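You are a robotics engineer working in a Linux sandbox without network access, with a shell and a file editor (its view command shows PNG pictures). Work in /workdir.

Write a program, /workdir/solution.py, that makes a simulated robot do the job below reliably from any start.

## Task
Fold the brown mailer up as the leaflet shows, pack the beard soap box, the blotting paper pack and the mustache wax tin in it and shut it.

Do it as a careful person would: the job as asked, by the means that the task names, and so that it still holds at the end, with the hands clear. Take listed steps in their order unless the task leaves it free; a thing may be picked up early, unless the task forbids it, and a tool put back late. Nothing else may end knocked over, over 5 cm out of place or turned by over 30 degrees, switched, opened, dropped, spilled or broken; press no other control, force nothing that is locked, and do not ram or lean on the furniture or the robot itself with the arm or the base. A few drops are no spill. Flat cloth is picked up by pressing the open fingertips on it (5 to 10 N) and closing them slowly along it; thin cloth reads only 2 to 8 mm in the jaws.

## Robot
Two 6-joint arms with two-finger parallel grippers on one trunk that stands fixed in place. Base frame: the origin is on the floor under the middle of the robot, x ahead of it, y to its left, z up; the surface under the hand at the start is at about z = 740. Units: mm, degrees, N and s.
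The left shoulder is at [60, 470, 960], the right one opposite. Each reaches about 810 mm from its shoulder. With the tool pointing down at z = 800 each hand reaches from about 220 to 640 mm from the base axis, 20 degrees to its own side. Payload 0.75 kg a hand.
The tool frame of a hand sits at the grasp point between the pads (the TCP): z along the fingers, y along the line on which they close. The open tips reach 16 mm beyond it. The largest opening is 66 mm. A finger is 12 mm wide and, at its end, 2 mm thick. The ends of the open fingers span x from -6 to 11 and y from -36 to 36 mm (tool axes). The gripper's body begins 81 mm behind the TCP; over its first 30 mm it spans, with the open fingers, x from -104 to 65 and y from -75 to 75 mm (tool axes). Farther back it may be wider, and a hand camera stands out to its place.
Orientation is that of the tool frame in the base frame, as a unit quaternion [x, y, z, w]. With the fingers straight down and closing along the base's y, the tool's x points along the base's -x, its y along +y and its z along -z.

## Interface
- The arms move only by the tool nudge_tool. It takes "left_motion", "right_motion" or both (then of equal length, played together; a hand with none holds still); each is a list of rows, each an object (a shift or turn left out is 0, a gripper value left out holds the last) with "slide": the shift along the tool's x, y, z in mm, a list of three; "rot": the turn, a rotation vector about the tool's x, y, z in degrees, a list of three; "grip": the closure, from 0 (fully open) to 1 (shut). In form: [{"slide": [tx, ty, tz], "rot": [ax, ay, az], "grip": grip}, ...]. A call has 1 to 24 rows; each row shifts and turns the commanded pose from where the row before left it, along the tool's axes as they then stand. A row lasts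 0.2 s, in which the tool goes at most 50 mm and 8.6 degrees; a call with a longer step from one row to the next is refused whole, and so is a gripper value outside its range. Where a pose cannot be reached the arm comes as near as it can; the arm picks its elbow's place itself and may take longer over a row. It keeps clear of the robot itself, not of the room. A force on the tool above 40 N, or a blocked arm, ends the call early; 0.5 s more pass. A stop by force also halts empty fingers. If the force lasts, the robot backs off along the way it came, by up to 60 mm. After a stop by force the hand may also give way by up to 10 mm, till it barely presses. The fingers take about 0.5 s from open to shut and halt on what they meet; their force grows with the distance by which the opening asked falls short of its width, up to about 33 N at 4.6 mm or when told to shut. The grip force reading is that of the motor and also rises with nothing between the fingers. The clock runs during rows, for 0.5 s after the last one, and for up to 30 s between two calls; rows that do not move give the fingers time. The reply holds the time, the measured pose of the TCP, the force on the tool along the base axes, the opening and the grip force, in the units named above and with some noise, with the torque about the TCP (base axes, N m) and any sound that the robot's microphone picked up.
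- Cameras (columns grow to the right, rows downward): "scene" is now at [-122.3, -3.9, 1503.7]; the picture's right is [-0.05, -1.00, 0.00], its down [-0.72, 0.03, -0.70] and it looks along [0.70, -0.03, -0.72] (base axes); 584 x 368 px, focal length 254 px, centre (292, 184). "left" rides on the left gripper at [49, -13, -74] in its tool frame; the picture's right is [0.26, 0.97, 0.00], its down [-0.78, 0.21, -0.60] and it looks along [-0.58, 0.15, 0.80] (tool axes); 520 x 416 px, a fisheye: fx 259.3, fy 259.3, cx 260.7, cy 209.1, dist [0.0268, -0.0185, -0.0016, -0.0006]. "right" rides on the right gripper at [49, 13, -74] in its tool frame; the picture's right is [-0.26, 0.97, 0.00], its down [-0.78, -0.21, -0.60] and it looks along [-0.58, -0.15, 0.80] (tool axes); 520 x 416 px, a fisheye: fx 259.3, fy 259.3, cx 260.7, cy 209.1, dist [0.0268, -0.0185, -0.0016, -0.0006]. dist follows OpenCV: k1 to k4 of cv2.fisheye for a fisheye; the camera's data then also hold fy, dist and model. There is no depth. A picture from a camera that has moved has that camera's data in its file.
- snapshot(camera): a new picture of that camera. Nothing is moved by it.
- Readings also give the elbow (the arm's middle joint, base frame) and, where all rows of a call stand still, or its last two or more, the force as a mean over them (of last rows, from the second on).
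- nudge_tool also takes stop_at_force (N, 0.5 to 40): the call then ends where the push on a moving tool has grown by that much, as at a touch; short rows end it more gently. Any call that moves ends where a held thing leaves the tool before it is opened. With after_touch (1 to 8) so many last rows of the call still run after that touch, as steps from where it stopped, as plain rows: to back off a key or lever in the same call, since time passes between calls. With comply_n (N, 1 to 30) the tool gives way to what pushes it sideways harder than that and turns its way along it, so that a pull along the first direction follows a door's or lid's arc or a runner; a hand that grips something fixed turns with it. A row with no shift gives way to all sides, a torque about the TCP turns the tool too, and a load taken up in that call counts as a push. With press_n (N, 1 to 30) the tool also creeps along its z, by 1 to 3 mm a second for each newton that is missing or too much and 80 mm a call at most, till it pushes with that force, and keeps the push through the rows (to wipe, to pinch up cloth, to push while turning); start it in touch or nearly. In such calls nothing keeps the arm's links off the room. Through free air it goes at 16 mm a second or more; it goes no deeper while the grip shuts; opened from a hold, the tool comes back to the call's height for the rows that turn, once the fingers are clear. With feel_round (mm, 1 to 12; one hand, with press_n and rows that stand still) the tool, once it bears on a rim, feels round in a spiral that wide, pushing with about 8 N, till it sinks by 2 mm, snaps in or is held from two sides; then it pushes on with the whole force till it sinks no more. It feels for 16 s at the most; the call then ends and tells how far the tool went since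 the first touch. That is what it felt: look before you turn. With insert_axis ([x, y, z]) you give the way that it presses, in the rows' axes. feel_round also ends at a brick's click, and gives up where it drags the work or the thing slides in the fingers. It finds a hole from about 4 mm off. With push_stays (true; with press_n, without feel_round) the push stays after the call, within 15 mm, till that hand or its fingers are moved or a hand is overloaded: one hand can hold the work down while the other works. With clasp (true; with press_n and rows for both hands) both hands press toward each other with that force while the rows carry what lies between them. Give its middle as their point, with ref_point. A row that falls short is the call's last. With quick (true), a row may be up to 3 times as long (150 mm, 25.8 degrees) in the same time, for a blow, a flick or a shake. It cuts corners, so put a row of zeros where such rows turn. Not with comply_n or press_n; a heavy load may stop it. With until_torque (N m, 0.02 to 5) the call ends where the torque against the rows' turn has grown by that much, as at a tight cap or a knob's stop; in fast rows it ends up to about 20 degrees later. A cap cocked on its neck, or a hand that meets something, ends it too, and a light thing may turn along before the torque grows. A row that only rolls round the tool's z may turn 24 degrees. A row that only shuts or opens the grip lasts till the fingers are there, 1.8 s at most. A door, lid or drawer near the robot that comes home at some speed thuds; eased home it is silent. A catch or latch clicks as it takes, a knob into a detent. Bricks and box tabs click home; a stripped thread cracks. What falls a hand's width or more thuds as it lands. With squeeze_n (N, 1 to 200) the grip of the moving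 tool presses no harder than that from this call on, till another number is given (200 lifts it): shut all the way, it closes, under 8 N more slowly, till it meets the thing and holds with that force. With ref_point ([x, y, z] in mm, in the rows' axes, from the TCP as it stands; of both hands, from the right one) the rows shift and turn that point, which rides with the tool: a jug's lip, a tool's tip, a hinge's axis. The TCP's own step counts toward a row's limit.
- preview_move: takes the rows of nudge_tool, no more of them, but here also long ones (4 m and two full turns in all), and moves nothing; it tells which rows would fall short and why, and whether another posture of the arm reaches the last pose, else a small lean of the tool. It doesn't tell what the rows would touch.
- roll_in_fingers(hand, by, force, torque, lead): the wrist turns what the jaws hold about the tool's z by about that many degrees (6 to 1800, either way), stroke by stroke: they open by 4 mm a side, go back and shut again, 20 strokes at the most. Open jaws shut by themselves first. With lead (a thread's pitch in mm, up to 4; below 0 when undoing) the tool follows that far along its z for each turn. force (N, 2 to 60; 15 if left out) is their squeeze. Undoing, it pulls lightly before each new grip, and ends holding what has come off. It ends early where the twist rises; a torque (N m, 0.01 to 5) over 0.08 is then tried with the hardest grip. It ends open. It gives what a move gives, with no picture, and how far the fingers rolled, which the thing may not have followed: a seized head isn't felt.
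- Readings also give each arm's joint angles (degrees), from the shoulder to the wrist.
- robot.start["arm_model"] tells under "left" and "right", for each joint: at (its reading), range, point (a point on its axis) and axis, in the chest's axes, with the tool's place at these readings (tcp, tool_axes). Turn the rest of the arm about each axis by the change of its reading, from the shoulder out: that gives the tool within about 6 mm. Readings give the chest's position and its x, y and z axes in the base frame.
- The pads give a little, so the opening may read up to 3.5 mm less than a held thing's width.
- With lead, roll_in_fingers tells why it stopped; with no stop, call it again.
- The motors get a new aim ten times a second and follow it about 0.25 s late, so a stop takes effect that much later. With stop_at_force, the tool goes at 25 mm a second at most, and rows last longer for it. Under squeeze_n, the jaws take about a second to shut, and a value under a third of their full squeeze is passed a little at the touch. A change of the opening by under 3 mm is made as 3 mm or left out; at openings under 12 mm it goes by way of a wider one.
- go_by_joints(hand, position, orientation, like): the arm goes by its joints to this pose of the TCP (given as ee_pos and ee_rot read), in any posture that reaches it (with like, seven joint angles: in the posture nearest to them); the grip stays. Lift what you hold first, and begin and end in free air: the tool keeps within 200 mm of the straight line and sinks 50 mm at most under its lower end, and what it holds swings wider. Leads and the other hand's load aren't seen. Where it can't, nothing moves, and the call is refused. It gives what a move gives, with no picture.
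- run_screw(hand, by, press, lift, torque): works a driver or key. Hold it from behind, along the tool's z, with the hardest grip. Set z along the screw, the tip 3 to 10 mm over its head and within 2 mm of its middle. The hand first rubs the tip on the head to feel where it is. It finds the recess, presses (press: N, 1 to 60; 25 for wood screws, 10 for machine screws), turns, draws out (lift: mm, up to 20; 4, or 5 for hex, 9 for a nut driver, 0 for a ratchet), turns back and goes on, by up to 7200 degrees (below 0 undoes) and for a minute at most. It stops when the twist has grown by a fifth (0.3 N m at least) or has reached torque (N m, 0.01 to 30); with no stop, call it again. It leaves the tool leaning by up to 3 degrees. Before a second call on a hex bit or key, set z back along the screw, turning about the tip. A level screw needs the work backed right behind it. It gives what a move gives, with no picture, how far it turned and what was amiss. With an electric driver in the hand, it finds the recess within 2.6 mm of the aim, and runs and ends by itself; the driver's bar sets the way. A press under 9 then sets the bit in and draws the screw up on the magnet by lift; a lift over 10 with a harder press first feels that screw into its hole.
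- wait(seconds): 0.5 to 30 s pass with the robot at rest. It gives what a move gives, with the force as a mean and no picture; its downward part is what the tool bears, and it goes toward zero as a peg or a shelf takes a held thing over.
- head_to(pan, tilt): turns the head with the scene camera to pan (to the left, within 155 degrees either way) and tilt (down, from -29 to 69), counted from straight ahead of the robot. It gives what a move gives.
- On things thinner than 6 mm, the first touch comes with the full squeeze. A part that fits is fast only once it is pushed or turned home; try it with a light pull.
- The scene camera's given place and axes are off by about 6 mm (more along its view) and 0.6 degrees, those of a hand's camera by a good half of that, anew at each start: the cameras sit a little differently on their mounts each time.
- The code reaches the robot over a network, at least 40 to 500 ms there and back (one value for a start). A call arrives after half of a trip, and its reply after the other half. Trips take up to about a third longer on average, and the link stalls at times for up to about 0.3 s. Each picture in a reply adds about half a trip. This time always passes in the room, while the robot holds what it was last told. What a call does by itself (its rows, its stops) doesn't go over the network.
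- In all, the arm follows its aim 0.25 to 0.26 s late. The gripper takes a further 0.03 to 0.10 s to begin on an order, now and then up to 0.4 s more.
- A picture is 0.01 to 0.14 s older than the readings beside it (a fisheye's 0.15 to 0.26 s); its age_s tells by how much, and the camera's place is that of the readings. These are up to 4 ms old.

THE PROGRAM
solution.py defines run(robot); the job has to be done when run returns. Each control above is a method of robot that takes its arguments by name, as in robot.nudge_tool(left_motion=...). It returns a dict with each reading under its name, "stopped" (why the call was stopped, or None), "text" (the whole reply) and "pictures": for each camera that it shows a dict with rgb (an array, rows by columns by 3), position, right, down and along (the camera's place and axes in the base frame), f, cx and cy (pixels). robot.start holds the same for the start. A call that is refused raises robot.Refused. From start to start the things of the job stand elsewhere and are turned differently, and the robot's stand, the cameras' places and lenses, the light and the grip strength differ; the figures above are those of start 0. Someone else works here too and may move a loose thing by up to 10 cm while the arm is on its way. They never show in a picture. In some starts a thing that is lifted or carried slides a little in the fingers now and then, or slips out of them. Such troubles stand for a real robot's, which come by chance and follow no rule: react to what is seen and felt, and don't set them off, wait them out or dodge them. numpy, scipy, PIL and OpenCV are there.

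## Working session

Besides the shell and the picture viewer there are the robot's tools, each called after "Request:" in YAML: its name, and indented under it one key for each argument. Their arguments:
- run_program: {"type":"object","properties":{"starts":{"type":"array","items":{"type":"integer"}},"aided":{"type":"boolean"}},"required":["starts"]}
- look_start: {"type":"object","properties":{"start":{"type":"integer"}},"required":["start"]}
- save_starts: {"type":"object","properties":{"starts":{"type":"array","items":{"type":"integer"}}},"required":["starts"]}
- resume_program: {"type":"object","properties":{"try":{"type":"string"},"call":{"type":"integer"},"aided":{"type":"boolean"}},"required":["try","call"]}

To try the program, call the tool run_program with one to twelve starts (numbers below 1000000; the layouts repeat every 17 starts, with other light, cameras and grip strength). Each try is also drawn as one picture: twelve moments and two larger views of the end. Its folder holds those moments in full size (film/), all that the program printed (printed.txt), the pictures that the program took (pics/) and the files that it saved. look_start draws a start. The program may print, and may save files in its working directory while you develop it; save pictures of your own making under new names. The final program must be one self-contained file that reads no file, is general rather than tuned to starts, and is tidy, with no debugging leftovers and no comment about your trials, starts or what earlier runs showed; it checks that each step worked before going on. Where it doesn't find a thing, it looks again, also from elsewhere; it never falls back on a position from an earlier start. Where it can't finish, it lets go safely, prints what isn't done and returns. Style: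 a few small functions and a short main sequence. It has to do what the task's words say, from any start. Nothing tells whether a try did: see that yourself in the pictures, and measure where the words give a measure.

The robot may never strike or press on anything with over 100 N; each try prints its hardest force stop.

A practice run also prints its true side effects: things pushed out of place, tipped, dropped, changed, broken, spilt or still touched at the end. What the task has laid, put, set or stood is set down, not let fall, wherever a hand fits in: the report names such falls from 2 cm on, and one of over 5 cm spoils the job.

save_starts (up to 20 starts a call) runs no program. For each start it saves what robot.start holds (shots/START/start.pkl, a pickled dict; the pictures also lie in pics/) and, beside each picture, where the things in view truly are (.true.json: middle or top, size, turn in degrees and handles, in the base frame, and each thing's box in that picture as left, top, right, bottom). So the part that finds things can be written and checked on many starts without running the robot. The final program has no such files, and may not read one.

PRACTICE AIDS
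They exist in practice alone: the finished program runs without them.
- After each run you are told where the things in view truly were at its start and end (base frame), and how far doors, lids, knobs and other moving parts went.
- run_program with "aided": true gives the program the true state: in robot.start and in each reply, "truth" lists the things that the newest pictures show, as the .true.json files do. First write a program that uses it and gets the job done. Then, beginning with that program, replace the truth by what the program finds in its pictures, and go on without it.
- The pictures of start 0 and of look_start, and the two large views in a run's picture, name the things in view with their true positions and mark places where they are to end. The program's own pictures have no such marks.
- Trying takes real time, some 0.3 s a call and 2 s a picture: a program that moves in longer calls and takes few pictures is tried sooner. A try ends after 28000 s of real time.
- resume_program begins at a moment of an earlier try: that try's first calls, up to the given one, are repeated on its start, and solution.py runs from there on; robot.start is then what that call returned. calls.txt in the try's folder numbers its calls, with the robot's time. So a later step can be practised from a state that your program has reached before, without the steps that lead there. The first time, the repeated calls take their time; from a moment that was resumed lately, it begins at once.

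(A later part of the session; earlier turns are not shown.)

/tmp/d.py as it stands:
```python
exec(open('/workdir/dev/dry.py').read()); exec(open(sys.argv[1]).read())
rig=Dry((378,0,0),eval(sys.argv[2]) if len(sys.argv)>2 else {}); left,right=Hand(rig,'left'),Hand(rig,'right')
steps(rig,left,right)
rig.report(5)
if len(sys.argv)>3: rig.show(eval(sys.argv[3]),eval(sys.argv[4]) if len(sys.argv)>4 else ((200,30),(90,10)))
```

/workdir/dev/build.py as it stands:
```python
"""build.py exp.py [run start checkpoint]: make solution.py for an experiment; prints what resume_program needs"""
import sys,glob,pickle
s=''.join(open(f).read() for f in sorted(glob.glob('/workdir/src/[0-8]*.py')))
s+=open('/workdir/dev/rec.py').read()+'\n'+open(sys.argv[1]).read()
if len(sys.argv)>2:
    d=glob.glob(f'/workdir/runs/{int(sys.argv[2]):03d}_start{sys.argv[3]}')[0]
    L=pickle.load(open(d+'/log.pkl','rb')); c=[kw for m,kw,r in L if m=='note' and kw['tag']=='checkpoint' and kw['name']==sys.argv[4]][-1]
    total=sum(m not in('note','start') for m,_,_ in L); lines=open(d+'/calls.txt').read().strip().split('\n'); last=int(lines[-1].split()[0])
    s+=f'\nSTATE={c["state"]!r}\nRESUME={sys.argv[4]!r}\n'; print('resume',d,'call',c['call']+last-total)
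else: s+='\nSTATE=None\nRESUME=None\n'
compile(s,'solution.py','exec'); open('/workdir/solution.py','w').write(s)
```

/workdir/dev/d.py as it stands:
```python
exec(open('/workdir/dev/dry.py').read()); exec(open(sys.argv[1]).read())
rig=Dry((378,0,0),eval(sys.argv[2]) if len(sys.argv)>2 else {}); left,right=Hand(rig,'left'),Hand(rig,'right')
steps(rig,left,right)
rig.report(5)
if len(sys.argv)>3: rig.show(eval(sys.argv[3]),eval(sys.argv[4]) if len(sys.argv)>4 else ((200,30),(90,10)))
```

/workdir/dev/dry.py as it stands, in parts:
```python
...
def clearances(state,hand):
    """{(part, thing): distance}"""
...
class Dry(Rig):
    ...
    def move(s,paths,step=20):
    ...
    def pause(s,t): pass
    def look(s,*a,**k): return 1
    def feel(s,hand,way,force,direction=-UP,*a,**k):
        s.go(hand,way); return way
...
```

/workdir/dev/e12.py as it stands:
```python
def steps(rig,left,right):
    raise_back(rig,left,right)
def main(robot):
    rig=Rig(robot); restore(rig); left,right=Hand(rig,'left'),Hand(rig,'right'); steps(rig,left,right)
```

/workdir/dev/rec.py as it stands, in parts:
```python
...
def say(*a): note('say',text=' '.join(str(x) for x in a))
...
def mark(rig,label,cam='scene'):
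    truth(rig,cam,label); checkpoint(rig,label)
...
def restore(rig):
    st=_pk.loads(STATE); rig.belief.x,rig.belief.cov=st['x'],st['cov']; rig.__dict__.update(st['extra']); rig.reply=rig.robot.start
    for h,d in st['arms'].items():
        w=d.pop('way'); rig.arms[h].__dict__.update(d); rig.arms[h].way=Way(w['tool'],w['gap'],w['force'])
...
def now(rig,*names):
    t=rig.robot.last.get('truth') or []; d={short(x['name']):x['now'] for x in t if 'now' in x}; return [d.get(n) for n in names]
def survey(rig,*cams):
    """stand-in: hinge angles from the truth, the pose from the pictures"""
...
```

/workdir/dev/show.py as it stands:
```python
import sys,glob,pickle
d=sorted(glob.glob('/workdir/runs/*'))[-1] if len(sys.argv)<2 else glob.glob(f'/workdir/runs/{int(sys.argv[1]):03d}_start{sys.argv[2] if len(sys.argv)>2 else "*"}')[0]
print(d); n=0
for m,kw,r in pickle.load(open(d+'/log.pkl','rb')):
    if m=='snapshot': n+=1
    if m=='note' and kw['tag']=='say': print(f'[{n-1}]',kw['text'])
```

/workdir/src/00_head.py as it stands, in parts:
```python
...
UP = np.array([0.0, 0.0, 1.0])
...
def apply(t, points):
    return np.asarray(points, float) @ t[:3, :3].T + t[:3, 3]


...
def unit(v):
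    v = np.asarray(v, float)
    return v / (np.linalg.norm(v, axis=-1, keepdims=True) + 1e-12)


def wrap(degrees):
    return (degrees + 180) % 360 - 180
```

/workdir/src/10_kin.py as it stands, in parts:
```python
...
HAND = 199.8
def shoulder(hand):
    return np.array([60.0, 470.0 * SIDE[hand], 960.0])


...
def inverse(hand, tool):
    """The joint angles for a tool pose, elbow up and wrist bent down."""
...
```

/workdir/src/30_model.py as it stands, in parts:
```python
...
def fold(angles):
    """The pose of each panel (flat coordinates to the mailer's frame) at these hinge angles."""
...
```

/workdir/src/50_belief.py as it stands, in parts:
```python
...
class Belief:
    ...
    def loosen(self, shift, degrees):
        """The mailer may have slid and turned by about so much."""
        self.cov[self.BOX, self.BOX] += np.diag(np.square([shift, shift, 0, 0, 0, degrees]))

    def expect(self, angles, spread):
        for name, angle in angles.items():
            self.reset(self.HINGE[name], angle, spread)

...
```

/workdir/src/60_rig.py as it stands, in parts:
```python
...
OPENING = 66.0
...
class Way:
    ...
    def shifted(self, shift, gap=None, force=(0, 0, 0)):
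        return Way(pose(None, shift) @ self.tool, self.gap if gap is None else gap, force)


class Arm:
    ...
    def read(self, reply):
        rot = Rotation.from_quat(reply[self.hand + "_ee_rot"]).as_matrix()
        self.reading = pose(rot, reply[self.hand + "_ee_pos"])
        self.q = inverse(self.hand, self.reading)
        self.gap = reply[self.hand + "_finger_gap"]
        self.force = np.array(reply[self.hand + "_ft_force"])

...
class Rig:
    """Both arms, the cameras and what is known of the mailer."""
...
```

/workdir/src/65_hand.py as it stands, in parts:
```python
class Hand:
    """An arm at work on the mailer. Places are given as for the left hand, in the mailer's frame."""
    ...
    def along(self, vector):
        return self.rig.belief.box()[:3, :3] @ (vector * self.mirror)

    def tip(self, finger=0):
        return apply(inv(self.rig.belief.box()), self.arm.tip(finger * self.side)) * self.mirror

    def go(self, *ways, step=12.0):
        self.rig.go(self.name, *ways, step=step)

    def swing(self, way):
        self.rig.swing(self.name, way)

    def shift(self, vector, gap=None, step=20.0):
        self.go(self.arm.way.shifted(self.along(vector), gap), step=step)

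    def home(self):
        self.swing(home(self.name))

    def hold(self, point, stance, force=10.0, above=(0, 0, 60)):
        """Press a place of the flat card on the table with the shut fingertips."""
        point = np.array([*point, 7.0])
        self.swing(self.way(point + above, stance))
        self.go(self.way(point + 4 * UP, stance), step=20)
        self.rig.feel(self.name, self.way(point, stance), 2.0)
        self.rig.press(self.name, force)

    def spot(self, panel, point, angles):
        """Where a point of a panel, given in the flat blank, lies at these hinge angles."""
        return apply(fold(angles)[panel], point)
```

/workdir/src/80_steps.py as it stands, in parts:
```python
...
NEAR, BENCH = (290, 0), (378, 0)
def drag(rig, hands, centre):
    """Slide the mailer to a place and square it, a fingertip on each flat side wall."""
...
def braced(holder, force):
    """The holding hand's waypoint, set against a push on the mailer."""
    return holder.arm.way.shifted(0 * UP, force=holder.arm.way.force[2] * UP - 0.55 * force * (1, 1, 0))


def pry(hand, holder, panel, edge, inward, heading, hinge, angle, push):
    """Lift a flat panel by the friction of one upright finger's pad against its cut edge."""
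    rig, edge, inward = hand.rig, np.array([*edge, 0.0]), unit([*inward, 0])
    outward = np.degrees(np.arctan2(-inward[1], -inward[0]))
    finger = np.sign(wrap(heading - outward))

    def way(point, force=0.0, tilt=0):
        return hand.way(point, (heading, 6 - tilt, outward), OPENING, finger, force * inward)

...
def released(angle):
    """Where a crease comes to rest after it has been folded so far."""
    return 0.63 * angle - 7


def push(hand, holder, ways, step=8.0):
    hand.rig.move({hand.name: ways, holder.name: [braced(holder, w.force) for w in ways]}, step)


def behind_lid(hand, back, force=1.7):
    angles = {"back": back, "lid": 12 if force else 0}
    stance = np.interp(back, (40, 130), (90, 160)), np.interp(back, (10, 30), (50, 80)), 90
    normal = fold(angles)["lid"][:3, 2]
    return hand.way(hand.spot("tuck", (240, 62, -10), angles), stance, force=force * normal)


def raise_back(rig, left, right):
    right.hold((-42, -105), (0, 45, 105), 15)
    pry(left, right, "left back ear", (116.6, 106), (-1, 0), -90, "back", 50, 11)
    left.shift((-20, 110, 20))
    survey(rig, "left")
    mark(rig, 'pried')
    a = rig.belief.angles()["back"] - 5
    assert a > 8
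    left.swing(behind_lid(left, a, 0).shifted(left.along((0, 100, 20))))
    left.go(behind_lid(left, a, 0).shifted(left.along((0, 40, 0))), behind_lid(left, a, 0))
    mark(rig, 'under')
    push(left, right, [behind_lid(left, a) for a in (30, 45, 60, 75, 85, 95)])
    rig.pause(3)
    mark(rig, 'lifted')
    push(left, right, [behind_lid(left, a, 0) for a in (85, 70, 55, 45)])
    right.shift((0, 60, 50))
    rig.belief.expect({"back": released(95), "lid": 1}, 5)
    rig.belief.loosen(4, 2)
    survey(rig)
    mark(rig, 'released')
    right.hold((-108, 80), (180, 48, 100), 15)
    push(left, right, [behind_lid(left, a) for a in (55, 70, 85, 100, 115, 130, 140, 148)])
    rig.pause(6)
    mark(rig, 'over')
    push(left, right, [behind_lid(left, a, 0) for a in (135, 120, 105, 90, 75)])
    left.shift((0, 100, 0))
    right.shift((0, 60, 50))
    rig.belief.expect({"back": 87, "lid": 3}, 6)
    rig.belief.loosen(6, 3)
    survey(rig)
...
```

Request:
resume_program:
  try: "019_start15"
  call: 122
  aided: true

```text
start 15: the program ran to its end; ended at 217 s after 21 calls; force stops 0; side effects: none; picture: runs/025_start15/film.png
truly, at the start (base frame, mm): brown mailer middle [318.0, -7.0, 741.0], turned -86.0 degrees; beard soap box middle [407.0, 363.0, 750.0], turned -117.0 degrees; brown mailer inside top [322.0, -7.0, 743.0], turned -86.0 degrees; blotting paper pack middle [553.0, 312.0, 749.0], turned 105.0 degrees; mustache wax tin middle [384.0, -289.0, 749.0], turned -163.0 degrees; brown mailer left inner wall middle [305.0, 186.0, 741.0], turned to 0.0 degrees (shut 90.0, open 0.0); brown mailer left wall top middle [307.0, 152.0, 741.0], turned to 0.0 degrees (shut 90.0, open 0.0); brown mailer right front ear middle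 [239.0, -128.0, 741.0], turned to -0.0 degrees (shut 90.0, open 0.0); brown mailer right outer wall middle [326.0, -132.0, 741.0], turned to -0.0 degrees (shut 90.0, open 0.0); brown mailer left back ear middle [397.0, 113.0, 741.0], turned to 0.0 degrees (shut 90.0, open 0.0); brown mailer front wall middle [230.0, -13.0, 741.0], turned to 0.0 degrees (shut 90.0, open 0.0); brown mailer left outer wall middle [309.0, 117.0, 741.0], turned to -0.0 degrees (shut 90.0, open 0.0); brown mailer right wall top middle [328.0, -167.0, 741.0], turned to 0.0 degrees (shut 90.0, open 0.0); brown mailer right inner wall middle [331.0, -201.0, 741.0], turned to 0.0 degrees (shut 90.0, open 0.0); brown mailer right back ear middle [412.0, -116.0, 741.0], turned to 0.0 degrees (shut 90.0, open 0.0); brown mailer left lid wing middle [485.0, 109.0, 741.0], turned to 0.0 degrees (shut 90.0, open 0.0)
truly, at the end (base frame, mm): brown mailer middle [373.0, -3.0, 742.0], turned -90.0 degrees; beard soap box middle [407.0, 363.0, 750.0], turned -117.0 degrees; brown mailer inside top [377.0, -3.0, 743.0], turned -90.0 degrees; blotting paper pack middle [553.0, 312.0, 749.0], turned 105.0 degrees; mustache wax tin middle [384.0, -289.0, 749.0], turned -163.0 degrees; brown mailer left front ear middle [286.0, 111.0, 742.0], turned to 0.0 degrees (shut 90.0, open 0.0); brown mailer left outer wall middle [372.0, 122.0, 742.0], turned to 0.0 degrees (shut 90.0, open 0.0); brown mailer left wall top middle [372.0, 156.0, 742.0], turned to 0.4 degrees (shut 90.0, open 0.0); brown mailer left inner wall middle [372.0, 191.0, 742.0], turned to -0.0 degrees (shut 90.0, open 0.0); brown mailer front wall middle [285.0, -4.0, 742.0], turned to 0.1 degrees (shut 90.0, open 0.0); brown mailer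 left back ear middle [459.0, 112.0, 742.0], turned to 0.1 degrees (shut 90.0, open 0.0); brown mailer back wall middle [461.0, -3.0, 741.0], turned to 0.0 degrees (shut 90.0, open 0.0); brown mailer left lid wing middle [547.0, 102.0, 742.0], turned to 0.3 degrees (shut 90.0, open 0.0); brown mailer right front ear middle [286.0, -119.0, 742.0], turned to 0.0 degrees (shut 90.0, open 0.0); brown mailer right outer wall middle [373.0, -128.0, 741.0], turned to -0.0 degrees (shut 90.0, open 0.0); brown mailer lid middle [547.0, -3.0, 742.0], turned to 0.0 degrees (shut 90.0, open 0.0)
truly, parts that move: brown mailer left inner wall turns from 90 (shut) to 0 (open) degrees: 0 at the start, 0 to 0 on the way, -0 at the end; brown mailer left wall top turns from 90 (shut) to 0 (open) degrees: 0 at the start, 0 to 0.4 on the way, 0.4 at the end; brown mailer right front ear turns from 90 (shut) to 0 (open) degrees: -0 at the start, -0 to -0 on the way, 0 at the end; brown mailer right outer wall turns from 90 (shut) to 0 (open) degrees: -0 at the start, -0 to -0 on the way, -0 at the end; brown mailer left back ear turns from 90 (shut) to 0 (open) degrees: 0 at the start, 0 to 0.1 on the way, 0.1 at the end; brown mailer front wall turns from 90 (shut) to 0 (open) degrees: 0 at the start, 0 to 0.1 on the way, 0.1 at the end; brown mailer left outer wall turns from 90 (shut) to 0 (open) degrees: -0 at the start, -0 to -0 on the way, 0 at the end; brown mailer right wall top turns from 90 (shut) to 0 (open) degrees: 0 at the start, 0 to 0.5 on the way, 0.5 at the end
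```

```bash
cd /workdir; python3 dev/show.py
```

```text
/workdir/runs/025_start15
[-1] ERR ['main:965', 'steps:963', 'raise_back:855', 'hold:747', 'feel:681'] Unfinished('a fingertip met nothing where it should have')
```

```bash
cd /workdir; cat >> dev/dry.py <<'EOF'
def joint_margin(hand,tool):
    q=inverse(hand,tool); w=np.linalg.norm(apply(tool,(0,0,-HAND))-shoulder(hand))
    return min((600-w)/2,q[4]-20,170-abs(q[3]),170-abs(q[5]),(170-q[2]))
def search(rig,ids,hand,points,headings=range(-180,180,15),leans=(0,15,25,35,45),towards=(45,60,75,90,105,120,135),gap=0,top=8,skip=('tip',)):
    """the best stances for a hand that stands still through these states"""
    H=Hand(rig,hand); out=[]
    for p in points:
        for hd in headings:
            for ln in leans:
                for tw in (towards if ln else (90,)):
                    w=_way(H,np.array([*p,1.4][:3],float),(hd,ln,tw),gap); jm=joint_margin(hand,w.tool)
                    if jm<0: continue
                    worst=(14,'')
                    for i in ids:
                        st=dict(rig.states[i]); st[hand]=(w.tool,gap)
                        for (part,thing),d in clearances(st,hand).items():
                            if thing in('table','floor') and part[:-1] in('tip','f'): d=14 if d>1 or part[0]=='t' else 0
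                            if thing=='other+25': d+=10
                            if d<worst[0]: worst=(d,f'{part}/{thing}@{i}')
                        if worst[0]<1: break
                    out.append((round(min(worst[0],jm/1.5),1),round(jm),tuple(p),(hd,ln,tw),worst[1]))
    for o in sorted(out,key=lambda o:(-o[0],-o[1]))[:top]: print(*o)
EOF
cat > /tmp/s.py <<'EOF'
exec(open('/workdir/dev/dry.py').read()); exec(open('/workdir/dev/e12.py').read())
rig=Dry((378,0,0)); left,right=Hand(rig,'left'),Hand(rig,'right'); steps(rig,left,right)
search(rig,[159,130,301,280],'right',[(-44,-104),(-47,-76)],leans=(25,35,45),towards=(60,75,90,105,120,135,150))
EOF
time python3 /tmp/s.py
```

```text
9.1 14 (-44, -104) (105, 45, 150) 
9.1 14 (-44, -104) (120, 45, 150) wrist/platform@159
9.1 14 (-47, -76) (90, 35, 150) rail/other+25@159
9.1 14 (-47, -76) (105, 35, 150) d405/other+25@159
8.8 13 (-44, -104) (-165, 45, 150) 
8.7 13 (-44, -104) (-150, 45, 150) wrist/platform@159
8.7 13 (-47, -76) (-165, 35, 150) 
8.4 13 (-47, -76) (-75, 35, 150) eye/other+25@159
real	0m12.065s
user	0m12.029s
sys	0m0.207s
```

```bash
cd /workdir; sed -i 's/right.hold((-42, -105), (0, 45, 105), 15)/right.hold((-44, -104), (115, 42, 145), 15)/' src/80_steps.py; python3 dev/d.py dev/e12.py | head -12; python3 dev/build.py dev/e12.py 19 15 bench
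```

```text
 [0-158] l: reach 564 roll -14..4 bend 48..81 twist 28..146 r: reach 520 roll -56..-1 bend 30..80 twist 26..51
     l:tip-/Lback ear 0@154, l:tip-/Lwing 3@158, l:f-/Lwing 4@157, l:rail/other+25 3@158, r:d405/other+25 3@158
pry back [159-184] l: reach 560 roll -9..4 bend 52..79 twist 120..141 r: reach 520 roll -56..-56 bend 30..30 twist 51..51
     l:tip-/Lback ear 0@159, l:tip-/Lwing 0@163, l:f-/Lwing 2@162
pried [185-264] l: reach 595 roll 4..71 bend 64..69 twist -110..117
     l:tip+/tuck 0@264, l:f+/tuck 0@263, l:tip-/tuck 0@263, l:f-/tuck 0@263, l:f-/lid 3@264
under [265-300] l: reach 591 roll 72..107 bend 63..67 twist -118..-98 r: reach 520 roll -56..-56 bend 30..30 twist 51..51
     l:f-/lid 1@281, l:tip+/tuck 0@265, l:f+/tuck 0@265, l:tip-/tuck 0@265, l:f-/tuck 0@265, l:f-/Lwing 4@275, r:d405/other+25 -1@300, l:eye/other+25 4@300
lifted [301-335] l: reach 551 roll 92..106 bend 63..67 twist -115..-98 r: reach 520 roll -62..-56 bend 26..30 twist 51..57
     l:tip+/tuck 3@301, l:f+/tuck 0@325, l:tip-/tuck 0@303, l:f-/tuck 0@301, r:d405/other+25 4@301, l:f+/lid 5@304, l:f-/lid 1@317, l:f-/Lwing 5@323
released [336-437] l: reach 545 roll 92..130 bend 63..73 twist -115..-91 r: reach 459 roll -60..141 bend 26..34 twist -86..56
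     r:eye/platform 0@362, l:f-/tuck 0@397, l:f-/lid 2@399, l:tip-/tuck 0@409, l:tip-/lid 5@400, l:f+/tuck 0@426, l:tip+/tuck 1@427, l:f+/lid 3@420, r:f+/Rwing 3@437
resume /workdir/runs/019_start15 call 122
```

```bash
cd /workdir; python3 - <<'EOF'
s=open('/workdir/src/80_steps.py').read()
s=s.replace('''    right.shift((0, 60, 50))
    rig.belief.expect({"back": released(95)''','''    right.leave((0, 20, 60))
    rig.belief.expect({"back": released(95)''')
s=s.replace('''    right.shift((0, 60, 50))
    rig.belief.expect({"back": 87''','''    right.leave((0, 60, 50))
    rig.belief.expect({"back": 87''')
open('/workdir/src/80_steps.py','w').write(s)
s=open('/workdir/src/65_hand.py').read()
s=s.replace('''    def home(self):
        self.swing(home(self.name))
''','''    def leave(self, *shifts):
        for vector in shifts:
            self.shift(vector)
        self.swing(home(self.name))
''')
open('/workdir/src/65_hand.py','w').write(s)
EOF
python3 dev/d.py dev/e12.py | tail -4; python3 dev/build.py dev/e12.py 19 15 bench
```

```text
released [405-519] l: reach 545 roll 92..130 bend 63..73 twist -115..-91 r: reach 412 roll 1..141 bend 27..80 twist -86..25
     l:f-/tuck 0@479, l:f-/lid 2@481, l:tip-/tuck 0@491, l:tip-/lid 5@482, l:f+/tuck 0@508, l:tip+/tuck 1@509, l:f+/lid 3@502, r:f+/Rwing 3@519
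over [520-631] l: reach 475 roll 91..129 bend 63..74 twist -106..-88 r: reach 414 roll -0..141 bend 34..81 twist -86..26
     l:tip+/tuck 1@522, l:f+/tuck 0@520, l:f-/tuck 0@537, r:f+/Rwing 5@520, l:tip-/tuck 0@543, l:f+/lid 3@537, l:f-/lid 5@550
resume /workdir/runs/019_start15 call 122
```

Request:
resume_program:
  try: "019_start15"
  call: 122
  aided: true

```text
start 15: the program ran to its end; ended at 242 s after 38 calls; force stops 0; side effects: worder box left side is still touched; picture: runs/026_start15/film.png
truly, at the start (base frame, mm): brown mailer middle [318.0, -7.0, 741.0], turned -86.0 degrees; beard soap box middle [407.0, 363.0, 750.0], turned -117.0 degrees; brown mailer inside top [322.0, -7.0, 743.0], turned -86.0 degrees; blotting paper pack middle [553.0, 312.0, 749.0], turned 105.0 degrees; mustache wax tin middle [384.0, -289.0, 749.0], turned -163.0 degrees; brown mailer left inner wall middle [305.0, 186.0, 741.0], turned to 0.0 degrees (shut 90.0, open 0.0); brown mailer left wall top middle [307.0, 152.0, 741.0], turned to 0.0 degrees (shut 90.0, open 0.0); brown mailer right front ear middle [239.0, -128.0, 741.0], turned to -0.0 degrees (shut 90.0, open 0.0); brown mailer right outer wall middle [326.0, -132.0, 741.0], turned to -0.0 degrees (shut 90.0, open 0.0); brown mailer left back ear middle [397.0, 113.0, 741.0], turned to 0.0 degrees (shut 90.0, open 0.0); brown mailer front wall middle [230.0, -13.0, 741.0], turned to 0.0 degrees (shut 90.0, open 0.0); brown mailer left outer wall middle [309.0, 117.0, 741.0], turned to -0.0 degrees (shut 90.0, open 0.0); brown mailer right wall top middle [328.0, -167.0, 741.0], turned to 0.0 degrees (shut 90.0, open 0.0); brown mailer right inner wall middle [331.0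, -201.0, 741.0], turned to 0.0 degrees (shut 90.0, open 0.0); brown mailer right back ear middle [412.0, -116.0, 741.0], turned to 0.0 degrees (shut 90.0, open 0.0); brown mailer left lid wing middle [485.0, 109.0, 741.0], turned to 0.0 degrees (shut 90.0, open 0.0)
truly, at the end (base frame, mm): brown mailer middle [367.0, 0.0, 742.0], turned -89.0 degrees; beard soap box middle [407.0, 363.0, 750.0], turned -117.0 degrees; brown mailer inside top [371.0, 0.0, 743.0], turned -89.0 degrees; blotting paper pack middle [553.0, 312.0, 749.0], turned 105.0 degrees; brown mailer left front ear middle [278.0, 113.0, 742.0], turned to 1.1 degrees (shut 90.0, open 0.0); brown mailer left outer wall middle [365.0, 125.0, 741.0], turned to 0.1 degrees (shut 90.0, open 0.0); brown mailer left wall top middle [364.0, 160.0, 742.0], turned to 0.3 degrees (shut 90.0, open 0.0); brown mailer left inner wall middle [364.0, 194.0, 742.0], turned to -0.0 degrees (shut 90.0, open 0.0); brown mailer front wall middle [279.0, -2.0, 742.0], turned to 0.4 degrees (shut 90.0, open 0.0); brown mailer left back ear middle [452.0, 117.0, 742.0], turned to 0.7 degrees (shut 90.0, open 0.0); brown mailer back wall middle [455.0, 2.0, 742.0], turned to -0.0 degrees (shut 90.0, open 0.0); brown mailer left lid wing middle [540.0, 108.0, 742.0], turned to 0.4 degrees (shut 90.0, open 0.0); brown mailer right front ear middle [283.0, -116.0, 742.0], turned to 0.0 degrees (shut 90.0, open 0.0); brown mailer right outer wall middle [369.0, -125.0, 742.0], turned to -0.3 degrees (shut 90.0, open 0.0); brown mailer lid middle [542.0, 3.0, 742.0], turned to 0.3 degrees (shut 90.0, open 0.0); brown mailer right back ear middle [456.0, -113.0, 742.0], turned to -0.0 degrees (shut 90.0, open 0.0)
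truly, parts that move: brown mailer left inner wall turns from 90 (shut) to 0 (open) degrees: 0 at the start, 0 to 0 on the way, -0 at the end; brown mailer left wall top turns from 90 (shut) to 0 (open) degrees: 0 at the start, 0 to 0.4 on the way, 0.3 at the end; brown mailer right front ear turns from 90 (shut) to 0 (open) degrees: -0 at the start, -0 to -0 on the way, 0 at the end; brown mailer right outer wall turns from 90 (shut) to 0 (open) degrees: -0 at the start, -0.3 to -0 on the way, -0.3 at the end; brown mailer left back ear turns from 90 (shut) to 0 (open) degrees: 0 at the start, 0 to 12.3 on the way, 0.7 at the end; brown mailer front wall turns from 90 (shut) to 0 (open) degrees: 0 at the start, 0 to 8.9 on the way, 0.4 at the end; brown mailer left outer wall turns from 90 (shut) to 0 (open) degrees: -0 at the start, -0 to 0.1 on the way, 0.1 at the end; brown mailer right wall top turns from 90 (shut) to 0 (open) degrees: 0 at the start, 0 to 0.5 on the way, 0.5 at the end
```

```bash
cd /workdir; python3 dev/show.py
```

```text
/workdir/runs/026_start15
[0] 0 [0.0, 0.2, -0.0] [111.5 108.1  -0.6] [12.7  0.6 -1.5] [-8.2 -1.  13.8]
[0] 4 [1.4, 0.3, -0.0] [110.7 108.2   1. ] [16.2 -2.9 -2.3] [-7.7 -1.2 14.5]
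[0] 8 [4.5, 1.1, -0.0] [110.4 108.2   4.9] [15.4 -1.8 -3.1] [-7.9 -2.1 13.6]
[0] 12 [7.1, 3.2, -0.0] [110.2 108.2   9.5] [16.1 -2.8 -2.6] [-9.  -2.4 15.6]
[0] 17 [8.8, 5.6, -0.0] [109.6 108.8  14.8] [16.5 -2.9 -1.8] [-8.8 -4.2 16.3]
[0] 23 [10.8, 7.4, -0.0] [108.5 109.4  20.4] [15.8 -1.2 -2.7] [-9.1 -2.3 17.3]
[0] 30 [12.4, 9.0, -0.0] [107.2 110.2  27.5] [16.2 -2.9 -2.2] [-8.1 -4.3 17.3]
[0] 40 [12.6, 10.3, -0.0] [105.4 113.3  34. ] [14.  -3.3 -1.6] [-7.9 -4.8 17.8]
[0] 50 [13.9, 11.6, -0.0] [102.  116.6  42.2] [12.8 -2.  -1.5] [-7.3 -2.7 17.1]
[1] T pry back front 9 back 14 LbackE 12 | box 367 2 750 2 9 bel [372.4  -0.9   0.2] F [11 -2 -2] [-8 -5 18]
[3] shares 0.91 0.69
[4] T pried  | box 367 0 742 1 0 bel [367.    1.7   1.2] F [ 3 -1  0] [ 0  2 14]
[4] ERR ['main:967', 'steps:965', 'raise_back:863'] AssertionError()
```

```bash
cd /workdir; python3 - <<'EOF'
s=open('src/80_steps.py').read()
i=s.index('def pry(')
s=s[:i]+'''def push(hand, holder, ways, step=8.0):
    hand.rig.move({hand.name: ways, holder.name: [braced(holder, w.force) for w in ways]}, step)


def released(angle):
    """Where a crease comes to rest after it has been folded so far."""
    return 0.63 * angle - 7


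def pry(hand, holder, panel, edge, inward, heading, stages):
    """Lift a flat panel by the friction of one upright finger's pad against its cut edge.

    The stages are pairs of hinge angles and the force of the pad."""
    rig, edge, inward = hand.rig, np.array([*edge, 0.0]), unit([*inward, 0])
    outward = np.degrees(np.arctan2(-inward[1], -inward[0]))

    def way(point, force=0.0):
        return hand.way(point, (heading, 6, outward), OPENING, finger, force * inward)

    finger, outside = np.sign(wrap(heading - outward)), edge - 5 * inward
    hand.swing(way(outside + 60 * UP))
    hand.go(way(outside + 25 * UP))
    rig.belief.loosen(3, 1)
    rig.look(hand.name)
    hand.go(way(outside + 9 * UP))
    rig.feel(hand.name, way(outside + 4 * UP), 2.0)
    level = (hand.tip(finger)[2] + 0.6) * UP
    hand.go(way(edge + level), way(edge + level, 2), step=2)
    for angles, force in stages:
        push(hand, holder, [way(hand.spot(panel, edge, angles) + level, force)], step=2)
        say(angles, now(rig, *angles), hand.tip(finger), hand.arm.force, holder.arm.force)
    rig.pause(3)
    mark(rig, 'pry ' + panel)
    half = {name: angle / 2 for name, angle in angles.items()}
    push(hand, holder, [way(hand.spot(panel, edge, half) - 5 * inward)], step=5)
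    hand.shift(-15 * inward + 50 * UP)
    rig.belief.expect({name: max(0, released(angle)) for name, angle in angles.items()}, 5)
    rig.belief.loosen(4, 1.5)


def behind_lid(hand, back, force=1.7):
    angles = {"back": back, "lid": 12 if force else 0}
    stance = np.interp(back, (40, 130), (90, 160)), np.interp(back, (10, 30), (50, 80)), 90
    normal = fold(angles)["lid"][:3, 2]
    return hand.way(hand.spot("tuck", (236, 62, -10), angles), stance, force=force * normal)


def lift_lid(rig, left, right):
    right.hold((-32, -5), (0, 45, 90), 15)
    stages = [({"back": a, "lid": min(12, 0.8 * a)}, np.interp(a, (10, 20), (6, 4))) for a in (0, 3, 6, 10, 15, 20, 28, 40)]
    pry(left, right, "left wing", (218, 99), (-0.94, -0.34), 110, stages)
    left.shift((0, 70, 0))
    survey(rig, "left")
    mark(rig, 'pried')
    a = rig.belief.angles()["back"] - 3
    assert a > 8
    left.swing(behind_lid(left, a, 0).shifted(left.along((0, 100, 20))))
    left.go(behind_lid(left, a, 0).shifted(left.along((0, 40, 0))), behind_lid(left, a, 0))
    mark(rig, 'under')
    for a in (22, 30, 45, 60, 75, 88):
        push(left, right, [behind_lid(left, a)])
        say(a, now(rig, 'back', 'lid'), left.arm.force)
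    rig.pause(3)
    mark(rig, 'lifted')
    push(left, right, [behind_lid(left, a, 0) for a in (85, 70, 55, 40)])
    left.leave((0, 100, 0))
    right.leave((0, 20, 60))
    rig.belief.expect({"back": released(88), "lid": 1}, 5)
    rig.belief.loosen(4, 2)
    survey(rig)
    mark(rig, 'released')


def crease_back(rig, left, right):
    right.hold((-108, 80), (180, 48, 100), 15)
    left.swing(behind_lid(left, 40, 0).shifted(left.along((0, 100, 0))))
    left.go(behind_lid(left, 40, 0))
    for a in (55, 70, 85, 100, 115, 130, 140, 148):
        push(left, right, [behind_lid(left, a)])
        say(a, now(rig, 'back', 'lid', 'front'), left.arm.force)
    rig.pause(6)
    mark(rig, 'over')
    push(left, right, [behind_lid(left, a, 0) for a in (135, 120, 105, 90, 75)])
    left.leave((0, 100, 0))
    right.leave((0, 60, 50))
    rig.belief.expect({"back": 87, "lid": 3}, 6)
    rig.belief.loosen(6, 3)
    survey(rig)
    mark(rig, 'back')
'''
open('src/80_steps.py','w').write(s)
EOF
cat > dev/e12.py <<'EOF'
START=(295,0,0)
def steps(rig,left,right):
    lift_lid(rig,left,right)
    drag(rig,(left,right),BENCH); left.leave(); right.leave(); survey(rig); mark(rig,'bench')
    crease_back(rig,left,right)
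def main(robot):
    rig=Rig(robot); restore(rig); left,right=Hand(rig,'left'),Hand(rig,'right'); steps(rig,left,right)
EOF
sed -i 's/^rig=Dry((378,0,0),eval(sys.argv\[2\]) if len(sys.argv)>2 else {})/rig=Dry(globals().get("START",(378,0,0)),globals().get("ANGLES",{}))/; s/len(sys.argv)>3: rig.show(eval(sys.argv\[3\]),eval(sys.argv\[4\]) if len(sys.argv)>4/len(sys.argv)>2: rig.show(eval(sys.argv[2]),eval(sys.argv[3]) if len(sys.argv)>3/' dev/d.py
python3 dev/d.py dev/e12.py;  python3 dev/build.py dev/e12.py 18 15 near
```

```text
 [0-163] l: reach 589 roll 0..5 bend 78..85 twist -31..25 r: reach 413 roll 1..114 bend 22..80 twist 27..151
     r:d405/platform 0@69, l:tip+/Lwing 2@160
pry left wing [164-189] l: reach 594 roll 5..5 bend 81..93 twist -37..-27 r: reach 384 roll 114..114 bend 24..24 twist 130..130
     l:tip+/Lwing 0@166, r:d405/platform 0@164
pried [190-228] l: reach 550 roll 8..76 bend 52..80 twist -123..-40
     r:d405/platform 0@190, l:tip-/lid 3@228, l:f-/lid 0@228, l:tip+/tuck 0@227, l:f+/tuck 0@227, l:tip-/tuck 0@227, l:f-/tuck 0@227, l:f-/Lwing 3@228
under [229-262] l: reach 519 roll 78..114 bend 53..66 twist -136..-111 r: reach 384 roll 114..114 bend 24..24 twist 130..130
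     l:tip-/lid 2@231, l:f-/lid 0@229, l:tip+/tuck 0@229, l:f+/tuck 0@229, l:tip-/tuck 0@229, l:f-/tuck 0@229, l:f-/Lwing 0@240, r:d405/platform 0@229, l:f+/lid 3@260, l:tip+/lid 4@260
lifted [263-417] l: reach 483 roll 0..113 bend 63..81 twist -141..26 r: reach 414 roll 0..114 bend 23..81 twist 26..146
     l:tip+/lid 4@264, l:f+/lid 3@264, l:tip-/lid 2@270, l:f-/lid 0@274, l:tip+/tuck 2@285, l:f+/tuck 0@283, l:tip-/tuck 0@278, l:f-/tuck 0@263, r:d405/platform 0@263, l:f-/Lwing 0@283
released [418-532] l: reach 412 roll 1..76 bend 21..80 twist -25..25 r: reach 412 roll 1..76 bend 21..80 twist -25..25
drag378 [533-622] l: reach 414 roll 0..56 bend 29..81 twist -12..26 r: reach 414 roll 0..56 bend 29..81 twist -12..26
bench [623-803] l: reach 559 roll 1..130 bend 64..81 twist -125..23 r: reach 412 roll 1..141 bend 27..80 twist -86..25
     l:f-/lid 0@758, l:tip+/tuck 1@794, l:f+/tuck 0@756, l:tip-/tuck 0@756, l:f-/tuck 0@756, l:f-/Lwing 0@757, l:tip-/lid 2@769, l:f+/lid 1@790, l:tip+/lid 3@787, l:f+/Lwing 3@786, r:f+/Rwing 3@803
over [804-958] l: reach 474 roll 0..129 bend 64..81 twist -106..26 r: reach 414 roll 0..141 bend 34..81 twist -86..26
     l:f+/lid 1@816, l:tip+/tuck 1@806, l:f+/tuck 0@804, l:f-/tuck 0@821, r:f+/Rwing 5@804, l:tip-/tuck 0@827, l:tip+/lid 3@816, l:f+/Lwing 3@821, l:f-/lid 1@834, l:tip-/lid 3@833
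resume /workdir/runs/018_start15 call 48
```

```bash
cd /workdir; sed -i 's/right.hold((-32, -5), (0, 45, 90), 15)/right.hold((-30, -5), (-90, 35, 90), 15)/; s/(236, 62, -10)/(243, 62, -10)/' src/80_steps.py; python3 dev/d.py dev/e12.py | grep -v reach | sed 's/l:[a-z]*[+-]\/tuck [0-9]*@[0-9]*,\?//g';  python3 dev/build.py dev/e12.py 18 15 near
```

```text
     l:tip+/Lwing 2@151
     l:tip+/Lwing 0@157
        
     l:f-/lid 3@239,    
         l:f-/lid 3@277
         l:f-/lid 2@751, l:f-/Lwing 5@749, r:f+/Rwing 3@798
        r:f+/Rwing 5@799,  l:f+/lid 5@818
resume /workdir/runs/018_start15 call 48
```

Request:
resume_program:
  try: "018_start15"
  call: 48
  aided: true

```text
start 15: the program ran to its end; ended at 132 s after 35 calls; force stops 0; side effects: worder box is still touched; picture: runs/027_start15/film.png
truly, at the start (base frame, mm): brown mailer middle [318.0, -7.0, 741.0], turned -86.0 degrees; beard soap box middle [407.0, 363.0, 750.0], turned -117.0 degrees; brown mailer inside top [322.0, -7.0, 743.0], turned -86.0 degrees; blotting paper pack middle [553.0, 312.0, 749.0], turned 105.0 degrees; mustache wax tin middle [384.0, -289.0, 749.0], turned -163.0 degrees; brown mailer left inner wall middle [305.0, 186.0, 741.0], turned to 0.0 degrees (shut 90.0, open 0.0); brown mailer left wall top middle [307.0, 152.0, 741.0], turned to 0.0 degrees (shut 90.0, open 0.0); brown mailer right front ear middle [239.0, -128.0, 741.0], turned to -0.0 degrees (shut 90.0, open 0.0); brown mailer right outer wall middle [326.0, -132.0, 741.0], turned to -0.0 degrees (shut 90.0, open 0.0); brown mailer left back ear middle [397.0, 113.0, 741.0], turned to 0.0 degrees (shut 90.0, open 0.0); brown mailer front wall middle [230.0, -13.0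, 741.0], turned to 0.0 degrees (shut 90.0, open 0.0); brown mailer left outer wall middle [309.0, 117.0, 741.0], turned to -0.0 degrees (shut 90.0, open 0.0); brown mailer right wall top middle [328.0, -167.0, 741.0], turned to 0.0 degrees (shut 90.0, open 0.0); brown mailer right inner wall middle [331.0, -201.0, 741.0], turned to 0.0 degrees (shut 90.0, open 0.0); brown mailer right back ear middle [412.0, -116.0, 741.0], turned to 0.0 degrees (shut 90.0, open 0.0); brown mailer left lid wing middle [485.0, 109.0, 741.0], turned to 0.0 degrees (shut 90.0, open 0.0)
truly, at the end (base frame, mm): brown mailer middle [295.0, 0.0, 741.0], turned -89.0 degrees; beard soap box middle [407.0, 363.0, 750.0], turned -117.0 degrees; brown mailer inside top [299.0, 0.0, 743.0], turned -89.0 degrees; blotting paper pack middle [553.0, 312.0, 749.0], turned 105.0 degrees; mustache wax tin middle [384.0, -289.0, 749.0], turned -163.0 degrees; brown mailer front wall middle [207.0, -2.0, 742.0], turned to 0.1 degrees (shut 90.0, open 0.0); brown mailer back wall middle [383.0, 1.0, 743.0], turned to 2.9 degrees (shut 90.0, open 0.0); brown mailer right front ear middle [210.0, -117.0, 742.0], turned to 0.0 degrees (shut 90.0, open 0.0); brown mailer right outer wall middle [297.0, -125.0, 741.0], turned to 0.0 degrees (shut 90.0, open 0.0); brown mailer left front ear middle [207.0, 113.0, 742.0], turned to 0.0 degrees (shut 90.0, open 0.0); brown mailer left outer wall middle [293.0, 124.0, 741.0], turned to 0.0 degrees (shut 90.0, open 0.0); brown mailer left lid wing middle [468.0, 107.0, 746.0], turned to 0.7 degrees (shut 90.0, open 0.0); brown mailer right wall top middle [297.0, -160.0, 742.0], turned to 0.2 degrees (shut 90.0, open 0.0); brown mailer right back ear middle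 [383.0, -114.0, 743.0], turned to 0.0 degrees (shut 90.0, open 0.0); brown mailer left back ear middle [380.0, 116.0, 743.0], turned to 0.0 degrees (shut 90.0, open 0.0); brown mailer left wall top middle [293.0, 159.0, 742.0], turned to 0.3 degrees (shut 90.0, open 0.0)
truly, parts that move: brown mailer left inner wall turns from 90 (shut) to 0 (open) degrees: 0 at the start, 0 to 0 on the way, -0 at the end; brown mailer left wall top turns from 90 (shut) to 0 (open) degrees: 0 at the start, 0 to 0.3 on the way, 0.3 at the end; brown mailer right front ear turns from 90 (shut) to 0 (open) degrees: -0 at the start, -0 to -0 on the way, 0 at the end; brown mailer right outer wall turns from 90 (shut) to 0 (open) degrees: -0 at the start, -0 to -0 on the way, 0 at the end; brown mailer left back ear turns from 90 (shut) to 0 (open) degrees: 0 at the start, 0 to 0 on the way, 0 at the end; brown mailer front wall turns from 90 (shut) to 0 (open) degrees: 0 at the start, 0 to 0.1 on the way, 0.1 at the end; brown mailer left outer wall turns from 90 (shut) to 0 (open) degrees: -0 at the start, -0 to -0 on the way, 0 at the end; brown mailer right wall top turns from 90 (shut) to 0 (open) degrees: 0 at the start, 0 to 0.2 on the way, 0.2 at the end
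```

```bash
cd /workdir; python3 dev/show.py | sed 's/np.float64//g'
```

```text
/workdir/runs/027_start15
[0] {'back': 0, 'lid': 0.0} [0.0, -0.0] [216.3  99.5  -0.5] [11.9  0.  -1.7] [-5.5 -4.9 13.8]
[0] {'back': 3, 'lid': 2.4000000000000004} [2.6, 1.9] [215.6 100.1  10.8] [11.7 -0.2 -2.5] [-5.6 -4.8 14.2]
[0] {'back': 6, 'lid': 4.800000000000001} [5.3, 4.6] [214.2 100.   22.8] [11.5 -1.7 -2. ] [-5.6 -4.2 15. ]
[0] {'back': 10, 'lid': 8.0} [8.6, 7.7] [210.9 100.3  37.9] [11.  -1.9 -1.9] [-5.1 -3.8 14.3]
[0] {'back': 15, 'lid': 12} [13.9, 12.3] [203.5 100.4  59.4] [ 9.6 -1.5 -1. ] [-4.4 -3.9 15.9]
[0] {'back': 20, 'lid': 12} [18.5, 13.0] [197.3 100.5  72.4] [ 8.4 -2.2 -0.2] [-2.5  0.1 13.1]
[0] {'back': 28, 'lid': 12} [2.9, -1.5] [168.6  84.7  87.9] [ 4.5 -3.7 -0.8] [-2.   0.3 12.4]
[0] {'back': 40, 'lid': 12} [2.9, -1.5] [147.5  88.  114.4] [ 3.8 -3.9  0.1] [-1.3  1.  12. ]
[1] T pry left wing back 3 | box 295 0 741 1 0 bel [295.    1.2   0.8] F [ 3 -3  0] [-3  1 12]
[3] shares 0.94 0.9
[4] T pried back 3 | box 295 0 741 1 0 bel [294.7   1.    1.1] F [ 4 -3  0] [ 0 -1 13]
[4] ERR ['main:980', 'steps:976', 'lift_lid:863'] AssertionError()
```

```bash
cd /workdir; cat > /tmp/s.py <<'EOF'
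exec(open('/workdir/dev/dry.py').read())
rig=Dry((370,0,0)); left,right=Hand(rig,'left'),Hand(rig,'right')
pry(left,right,"left back ear",(116.6,104),(-1,0),-90,[({'back':a},12) for a in (0,20,40)])
n=[i for i,s in enumerate(rig.states) if s['label']=='']; ids=[n[-1]]+[i for i in n if rig.states[i]['end']][-3:-1]
left.shift((0,90,0)); left.swing(behind_lid(left,20)); left.go(behind_lid(left,80)); ids.append(len(rig.states)-1)
for pts in ([(-12,-100),(-5,-100)],[(-12,-78),(0,-78),(10,-78)]):
    search(rig,ids,'right',pts,leans=(25,35,42,48),towards=(60,75,90,105,120,135,150,165),top=6); print()
EOF
time python3 /tmp/s.py
```

```text
14 24 (-5, -100) (-150, 48, 165) 
14 22 (-12, -100) (-60, 42, 165) 
14 21 (-12, -100) (-150, 42, 165) 
14 21 (-12, -100) (-135, 42, 165) 
14.0 21 (-5, -100) (-60, 42, 165) 
13.7 22 (-5, -100) (120, 48, 165) eye/table@71

14 26 (-12, -78) (-150, 35, 165) 
14 26 (-12, -78) (-60, 35, 165) 
14 25 (-12, -78) (-165, 42, 165) 
14 25 (-12, -78) (-150, 42, 165) 
14 25 (-12, -78) (75, 42, 165) 
14 25 (-12, -78) (90, 42, 165) 

real	0m43.820s
user	0m43.555s
sys	0m0.279s
```

```bash
cd /workdir; python3 - <<'EOF'
s=open('src/80_steps.py').read()
i=s.index('    right.hold((-30, -5), (-90, 35, 90), 15)'); j=s.index('    left.shift((0, 70, 0))')
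s=s[:i]+'''    right.hold((-8, -102), (-150, 42, 165), 15)
    stages = [({"back": a}, np.interp(a, (20, 42), (12, 10))) for a in (0, 4, 8, 12, 17, 23, 30, 36, 44)]
    pry(left, right, "left back ear", (116.6, 103), (-1, 0), -90, stages)
'''+s[j:]
s=s.replace("left.shift((0, 70, 0))","left.shift((0, 90, 0))").replace("right.leave((0, 20, 60))","right.leave((-20, 0, 70))")
s=s.replace("now(rig, *angles)","now(rig, *angles, panel)")
open('src/80_steps.py','w').write(s)
EOF
cat > dev/e12.py <<'EOF'
START=(372,0,0)
def steps(rig,left,right):
    lift_lid(rig,left,right)
    crease_back(rig,left,right)
def main(robot):
    rig=Rig(robot); restore(rig); left,right=Hand(rig,'left'),Hand(rig,'right'); steps(rig,left,right)
EOF
cat > dev/dd <<'EOF'
#!/bin/bash
python3 /workdir/dev/d.py "$@" | sed 's/[lr]:\(tip\|f\)[+-]\/\(tuck\) [0-9]*@[0-9]*,\? \?//g' | grep -v '^ *$'
EOF
chmod +x dev/dd; dev/dd dev/e12.py;  python3 dev/build.py dev/e12.py 19 15 bench
```

```text
 [0-156] l: reach 562 roll 0..4 bend 71..81 twist 28..131 r: reach 561 roll -49..-1 bend 49..80 twist 27..132
     l:tip-/Lback ear 3@155, l:tip-/Lwing 2@156, l:f-/Lwing 4@156, l:rail/other+25 3@156, r:d405/other+25 3@156
pry left back ear [157-179] l: reach 571 roll 3..4 bend 72..82 twist 121..130 r: reach 561 roll -49..-49 bend 49..49 twist 132..132
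     l:tip-/Lback ear 2@158, l:tip-/Lwing 0@160, l:f-/Lwing 3@160
pried [180-259] l: reach 595 roll 4..69 bend 63..71 twist -109..118
under [260-295] l: reach 591 roll 69..105 bend 63..67 twist -119..-98 r: reach 561 roll -49..-49 bend 49..49 twist 132..132
     l:f-/lid 3@278
lifted [296-468] l: reach 557 roll -0..104 bend 64..81 twist -125..26 r: reach 561 roll -49..0 bend 49..81 twist 26..132
     l:f-/lid 3@316
released [469-656] l: reach 557 roll 1..132 bend 63..81 twist -125..23 r: reach 412 roll 1..142 bend 27..80 twist -87..25
     l:f-/lid 2@609, l:f-/Lwing 5@607, r:f+/Rwing 3@656
over [657-816] l: reach 470 roll 0..131 bend 63..81 twist -106..26 r: reach 414 roll 0..142 bend 34..81 twist -87..26
     r:f+/Rwing 5@657, l:f+/lid 5@676
resume /workdir/runs/019_start15 call 122
```

Request:
resume_program:
  try: "019_start15"
  call: 122
  aided: true

```text
start 15: the program ran to its end; ended at 246 s after 43 calls; force stops 0; side effects: worder box left side is still touched; picture: runs/028_start15/film.png
truly, at the start (base frame, mm): brown mailer middle [318.0, -7.0, 741.0], turned -86.0 degrees; beard soap box middle [407.0, 363.0, 750.0], turned -117.0 degrees; brown mailer inside top [322.0, -7.0, 743.0], turned -86.0 degrees; blotting paper pack middle [553.0, 312.0, 749.0], turned 105.0 degrees; mustache wax tin middle [384.0, -289.0, 749.0], turned -163.0 degrees; brown mailer left inner wall middle [305.0, 186.0, 741.0], turned to 0.0 degrees (shut 90.0, open 0.0); brown mailer left wall top middle [307.0, 152.0, 741.0], turned to 0.0 degrees (shut 90.0, open 0.0); brown mailer right front ear middle [239.0, -128.0, 741.0], turned to -0.0 degrees (shut 90.0, open 0.0); brown mailer right outer wall middle [326.0, -132.0, 741.0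], turned to -0.0 degrees (shut 90.0, open 0.0); brown mailer left back ear middle [397.0, 113.0, 741.0], turned to 0.0 degrees (shut 90.0, open 0.0); brown mailer front wall middle [230.0, -13.0, 741.0], turned to 0.0 degrees (shut 90.0, open 0.0); brown mailer left outer wall middle [309.0, 117.0, 741.0], turned to -0.0 degrees (shut 90.0, open 0.0); brown mailer right wall top middle [328.0, -167.0, 741.0], turned to 0.0 degrees (shut 90.0, open 0.0); brown mailer right inner wall middle [331.0, -201.0, 741.0], turned to 0.0 degrees (shut 90.0, open 0.0); brown mailer right back ear middle [412.0, -116.0, 741.0], turned to 0.0 degrees (shut 90.0, open 0.0); brown mailer left lid wing middle [485.0, 109.0, 741.0], turned to 0.0 degrees (shut 90.0, open 0.0)
truly, at the end (base frame, mm): brown mailer middle [357.0, -3.0, 741.0], turned -94.0 degrees; beard soap box middle [407.0, 363.0, 750.0], turned -117.0 degrees; blotting paper pack middle [553.0, 312.0, 749.0], turned 105.0 degrees; mustache wax tin middle [384.0, -289.0, 749.0], turned -163.0 degrees; brown mailer left outer wall middle [365.0, 122.0, 741.0], turned to -0.0 degrees (shut 90.0, open 0.0); brown mailer left wall top middle [367.0, 157.0, 741.0], turned to 0.3 degrees (shut 90.0, open 0.0); brown mailer left front ear middle [278.0, 118.0, 742.0], turned to 0.1 degrees (shut 90.0, open 0.0); brown mailer left back ear middle [451.0, 106.0, 742.0], turned to 0.3 degrees (shut 90.0, open 0.0); brown mailer left inner wall middle [369.0, 191.0, 742.0], turned to -0.0 degrees (shut 90.0, open 0.0); brown mailer front wall middle [269.0, 3.0, 742.0], turned to 0.2 degrees (shut 90.0, open 0.0); brown mailer back wall middle [445.0, -8.0, 742.0], turned to 0.0 degrees (shut 90.0, open 0.0); brown mailer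 left lid wing middle [538.0, 91.0, 742.0], turned to 0.3 degrees (shut 90.0, open 0.0); brown mailer lid middle [531.0, -14.0, 742.0], turned to -0.0 degrees (shut 90.0, open 0.0); brown mailer right outer wall middle [349.0, -127.0, 742.0], turned to -0.0 degrees (shut 90.0, open 0.0); brown mailer right front ear middle [263.0, -112.0, 742.0], turned to 0.0 degrees (shut 90.0, open 0.0); brown mailer right back ear middle [436.0, -123.0, 742.0], turned to 0.1 degrees (shut 90.0, open 0.0)
truly, parts that move: brown mailer left inner wall turns from 90 (shut) to 0 (open) degrees: 0 at the start, 0 to 0 on the way, -0 at the end; brown mailer left wall top turns from 90 (shut) to 0 (open) degrees: 0 at the start, 0 to 0.4 on the way, 0.3 at the end; brown mailer right front ear turns from 90 (shut) to 0 (open) degrees: -0 at the start, -0 to -0 on the way, 0 at the end; brown mailer right outer wall turns from 90 (shut) to 0 (open) degrees: -0 at the start, -0 to -0 on the way, -0 at the end; brown mailer left back ear turns from 90 (shut) to 0 (open) degrees: 0 at the start, 0 to 3.9 on the way, 0.3 at the end; brown mailer front wall turns from 90 (shut) to 0 (open) degrees: 0 at the start, 0 to 0.2 on the way, 0.2 at the end; brown mailer left outer wall turns from 90 (shut) to 0 (open) degrees: -0 at the start, -0 to -0 on the way, -0 at the end; brown mailer right wall top turns from 90 (shut) to 0 (open) degrees: 0 at the start, 0 to 0.5 on the way, 0.5 at the end
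```

```bash
cd /workdir; python3 dev/show.py | sed 's/np.float64//g'
```

```text
/workdir/runs/028_start15
[0] {'back': 0} [0.2, -0.0] [111.1 102.6  -0.5] [13.7 -1.5 -0.2] [-6.4 -0.8 12.3]
[0] {'back': 4} [0.5, 0.7] [106.1 102.3  -0.1] [14.5 -2.3 -3.3] [-6.9 -2.7 12.6]
[0] {'back': 8} [3.9, 0.9] [101.5 100.3   3.7] [12.1 -3.2 -2.9] [-7.2 -0.9 11.4]
[0] {'back': 12} [5.8, 1.1] [100.4 100.    5.7] [12.8 -2.8 -3.3] [-6.3 -0.8 11.2]
[0] {'back': 17} [9.4, 3.9] [98.9 99.5 10.4] [12.8 -3.7 -4.1] [-7.3 -0.5 10.8]
[0] {'back': 23} [0.0, 0.3] [68.4 77.1 13.4] [ 4.5 -2.6 -1.2] [-4.9 -1.9 11.5]
[0] {'back': 30} [0.0, 0.3] [67.1 78.1 20.1] [ 3.6 -3.3 -1.1] [-4.4 -0.3 10.6]
[0] {'back': 36} [0.0, 0.3] [66.  79.7 25.9] [ 4.1 -4.4 -1.7] [-4.   0.2 11.5]
[0] {'back': 44} [0.0, 0.3] [63.7 83.2 33.9] [ 4.6 -3.5 -0.5] [-4.6  0.8 13.7]
[1] T pry left back ear  | box 357 -3 741 -4 0 bel [372.    0.4  -0.1] F [ 3 -4 -2] [-4  2 13]
[3] JUMPED
[3] shares 0.88 0.71
[4] T pried  | box 357 -3 741 -4 0 bel [356.1  -1.   -3.4] F [ 3 -3  0] [ 2  2 14]
[4] ERR ['main:979', 'steps:976', 'lift_lid:863'] AssertionError()
```

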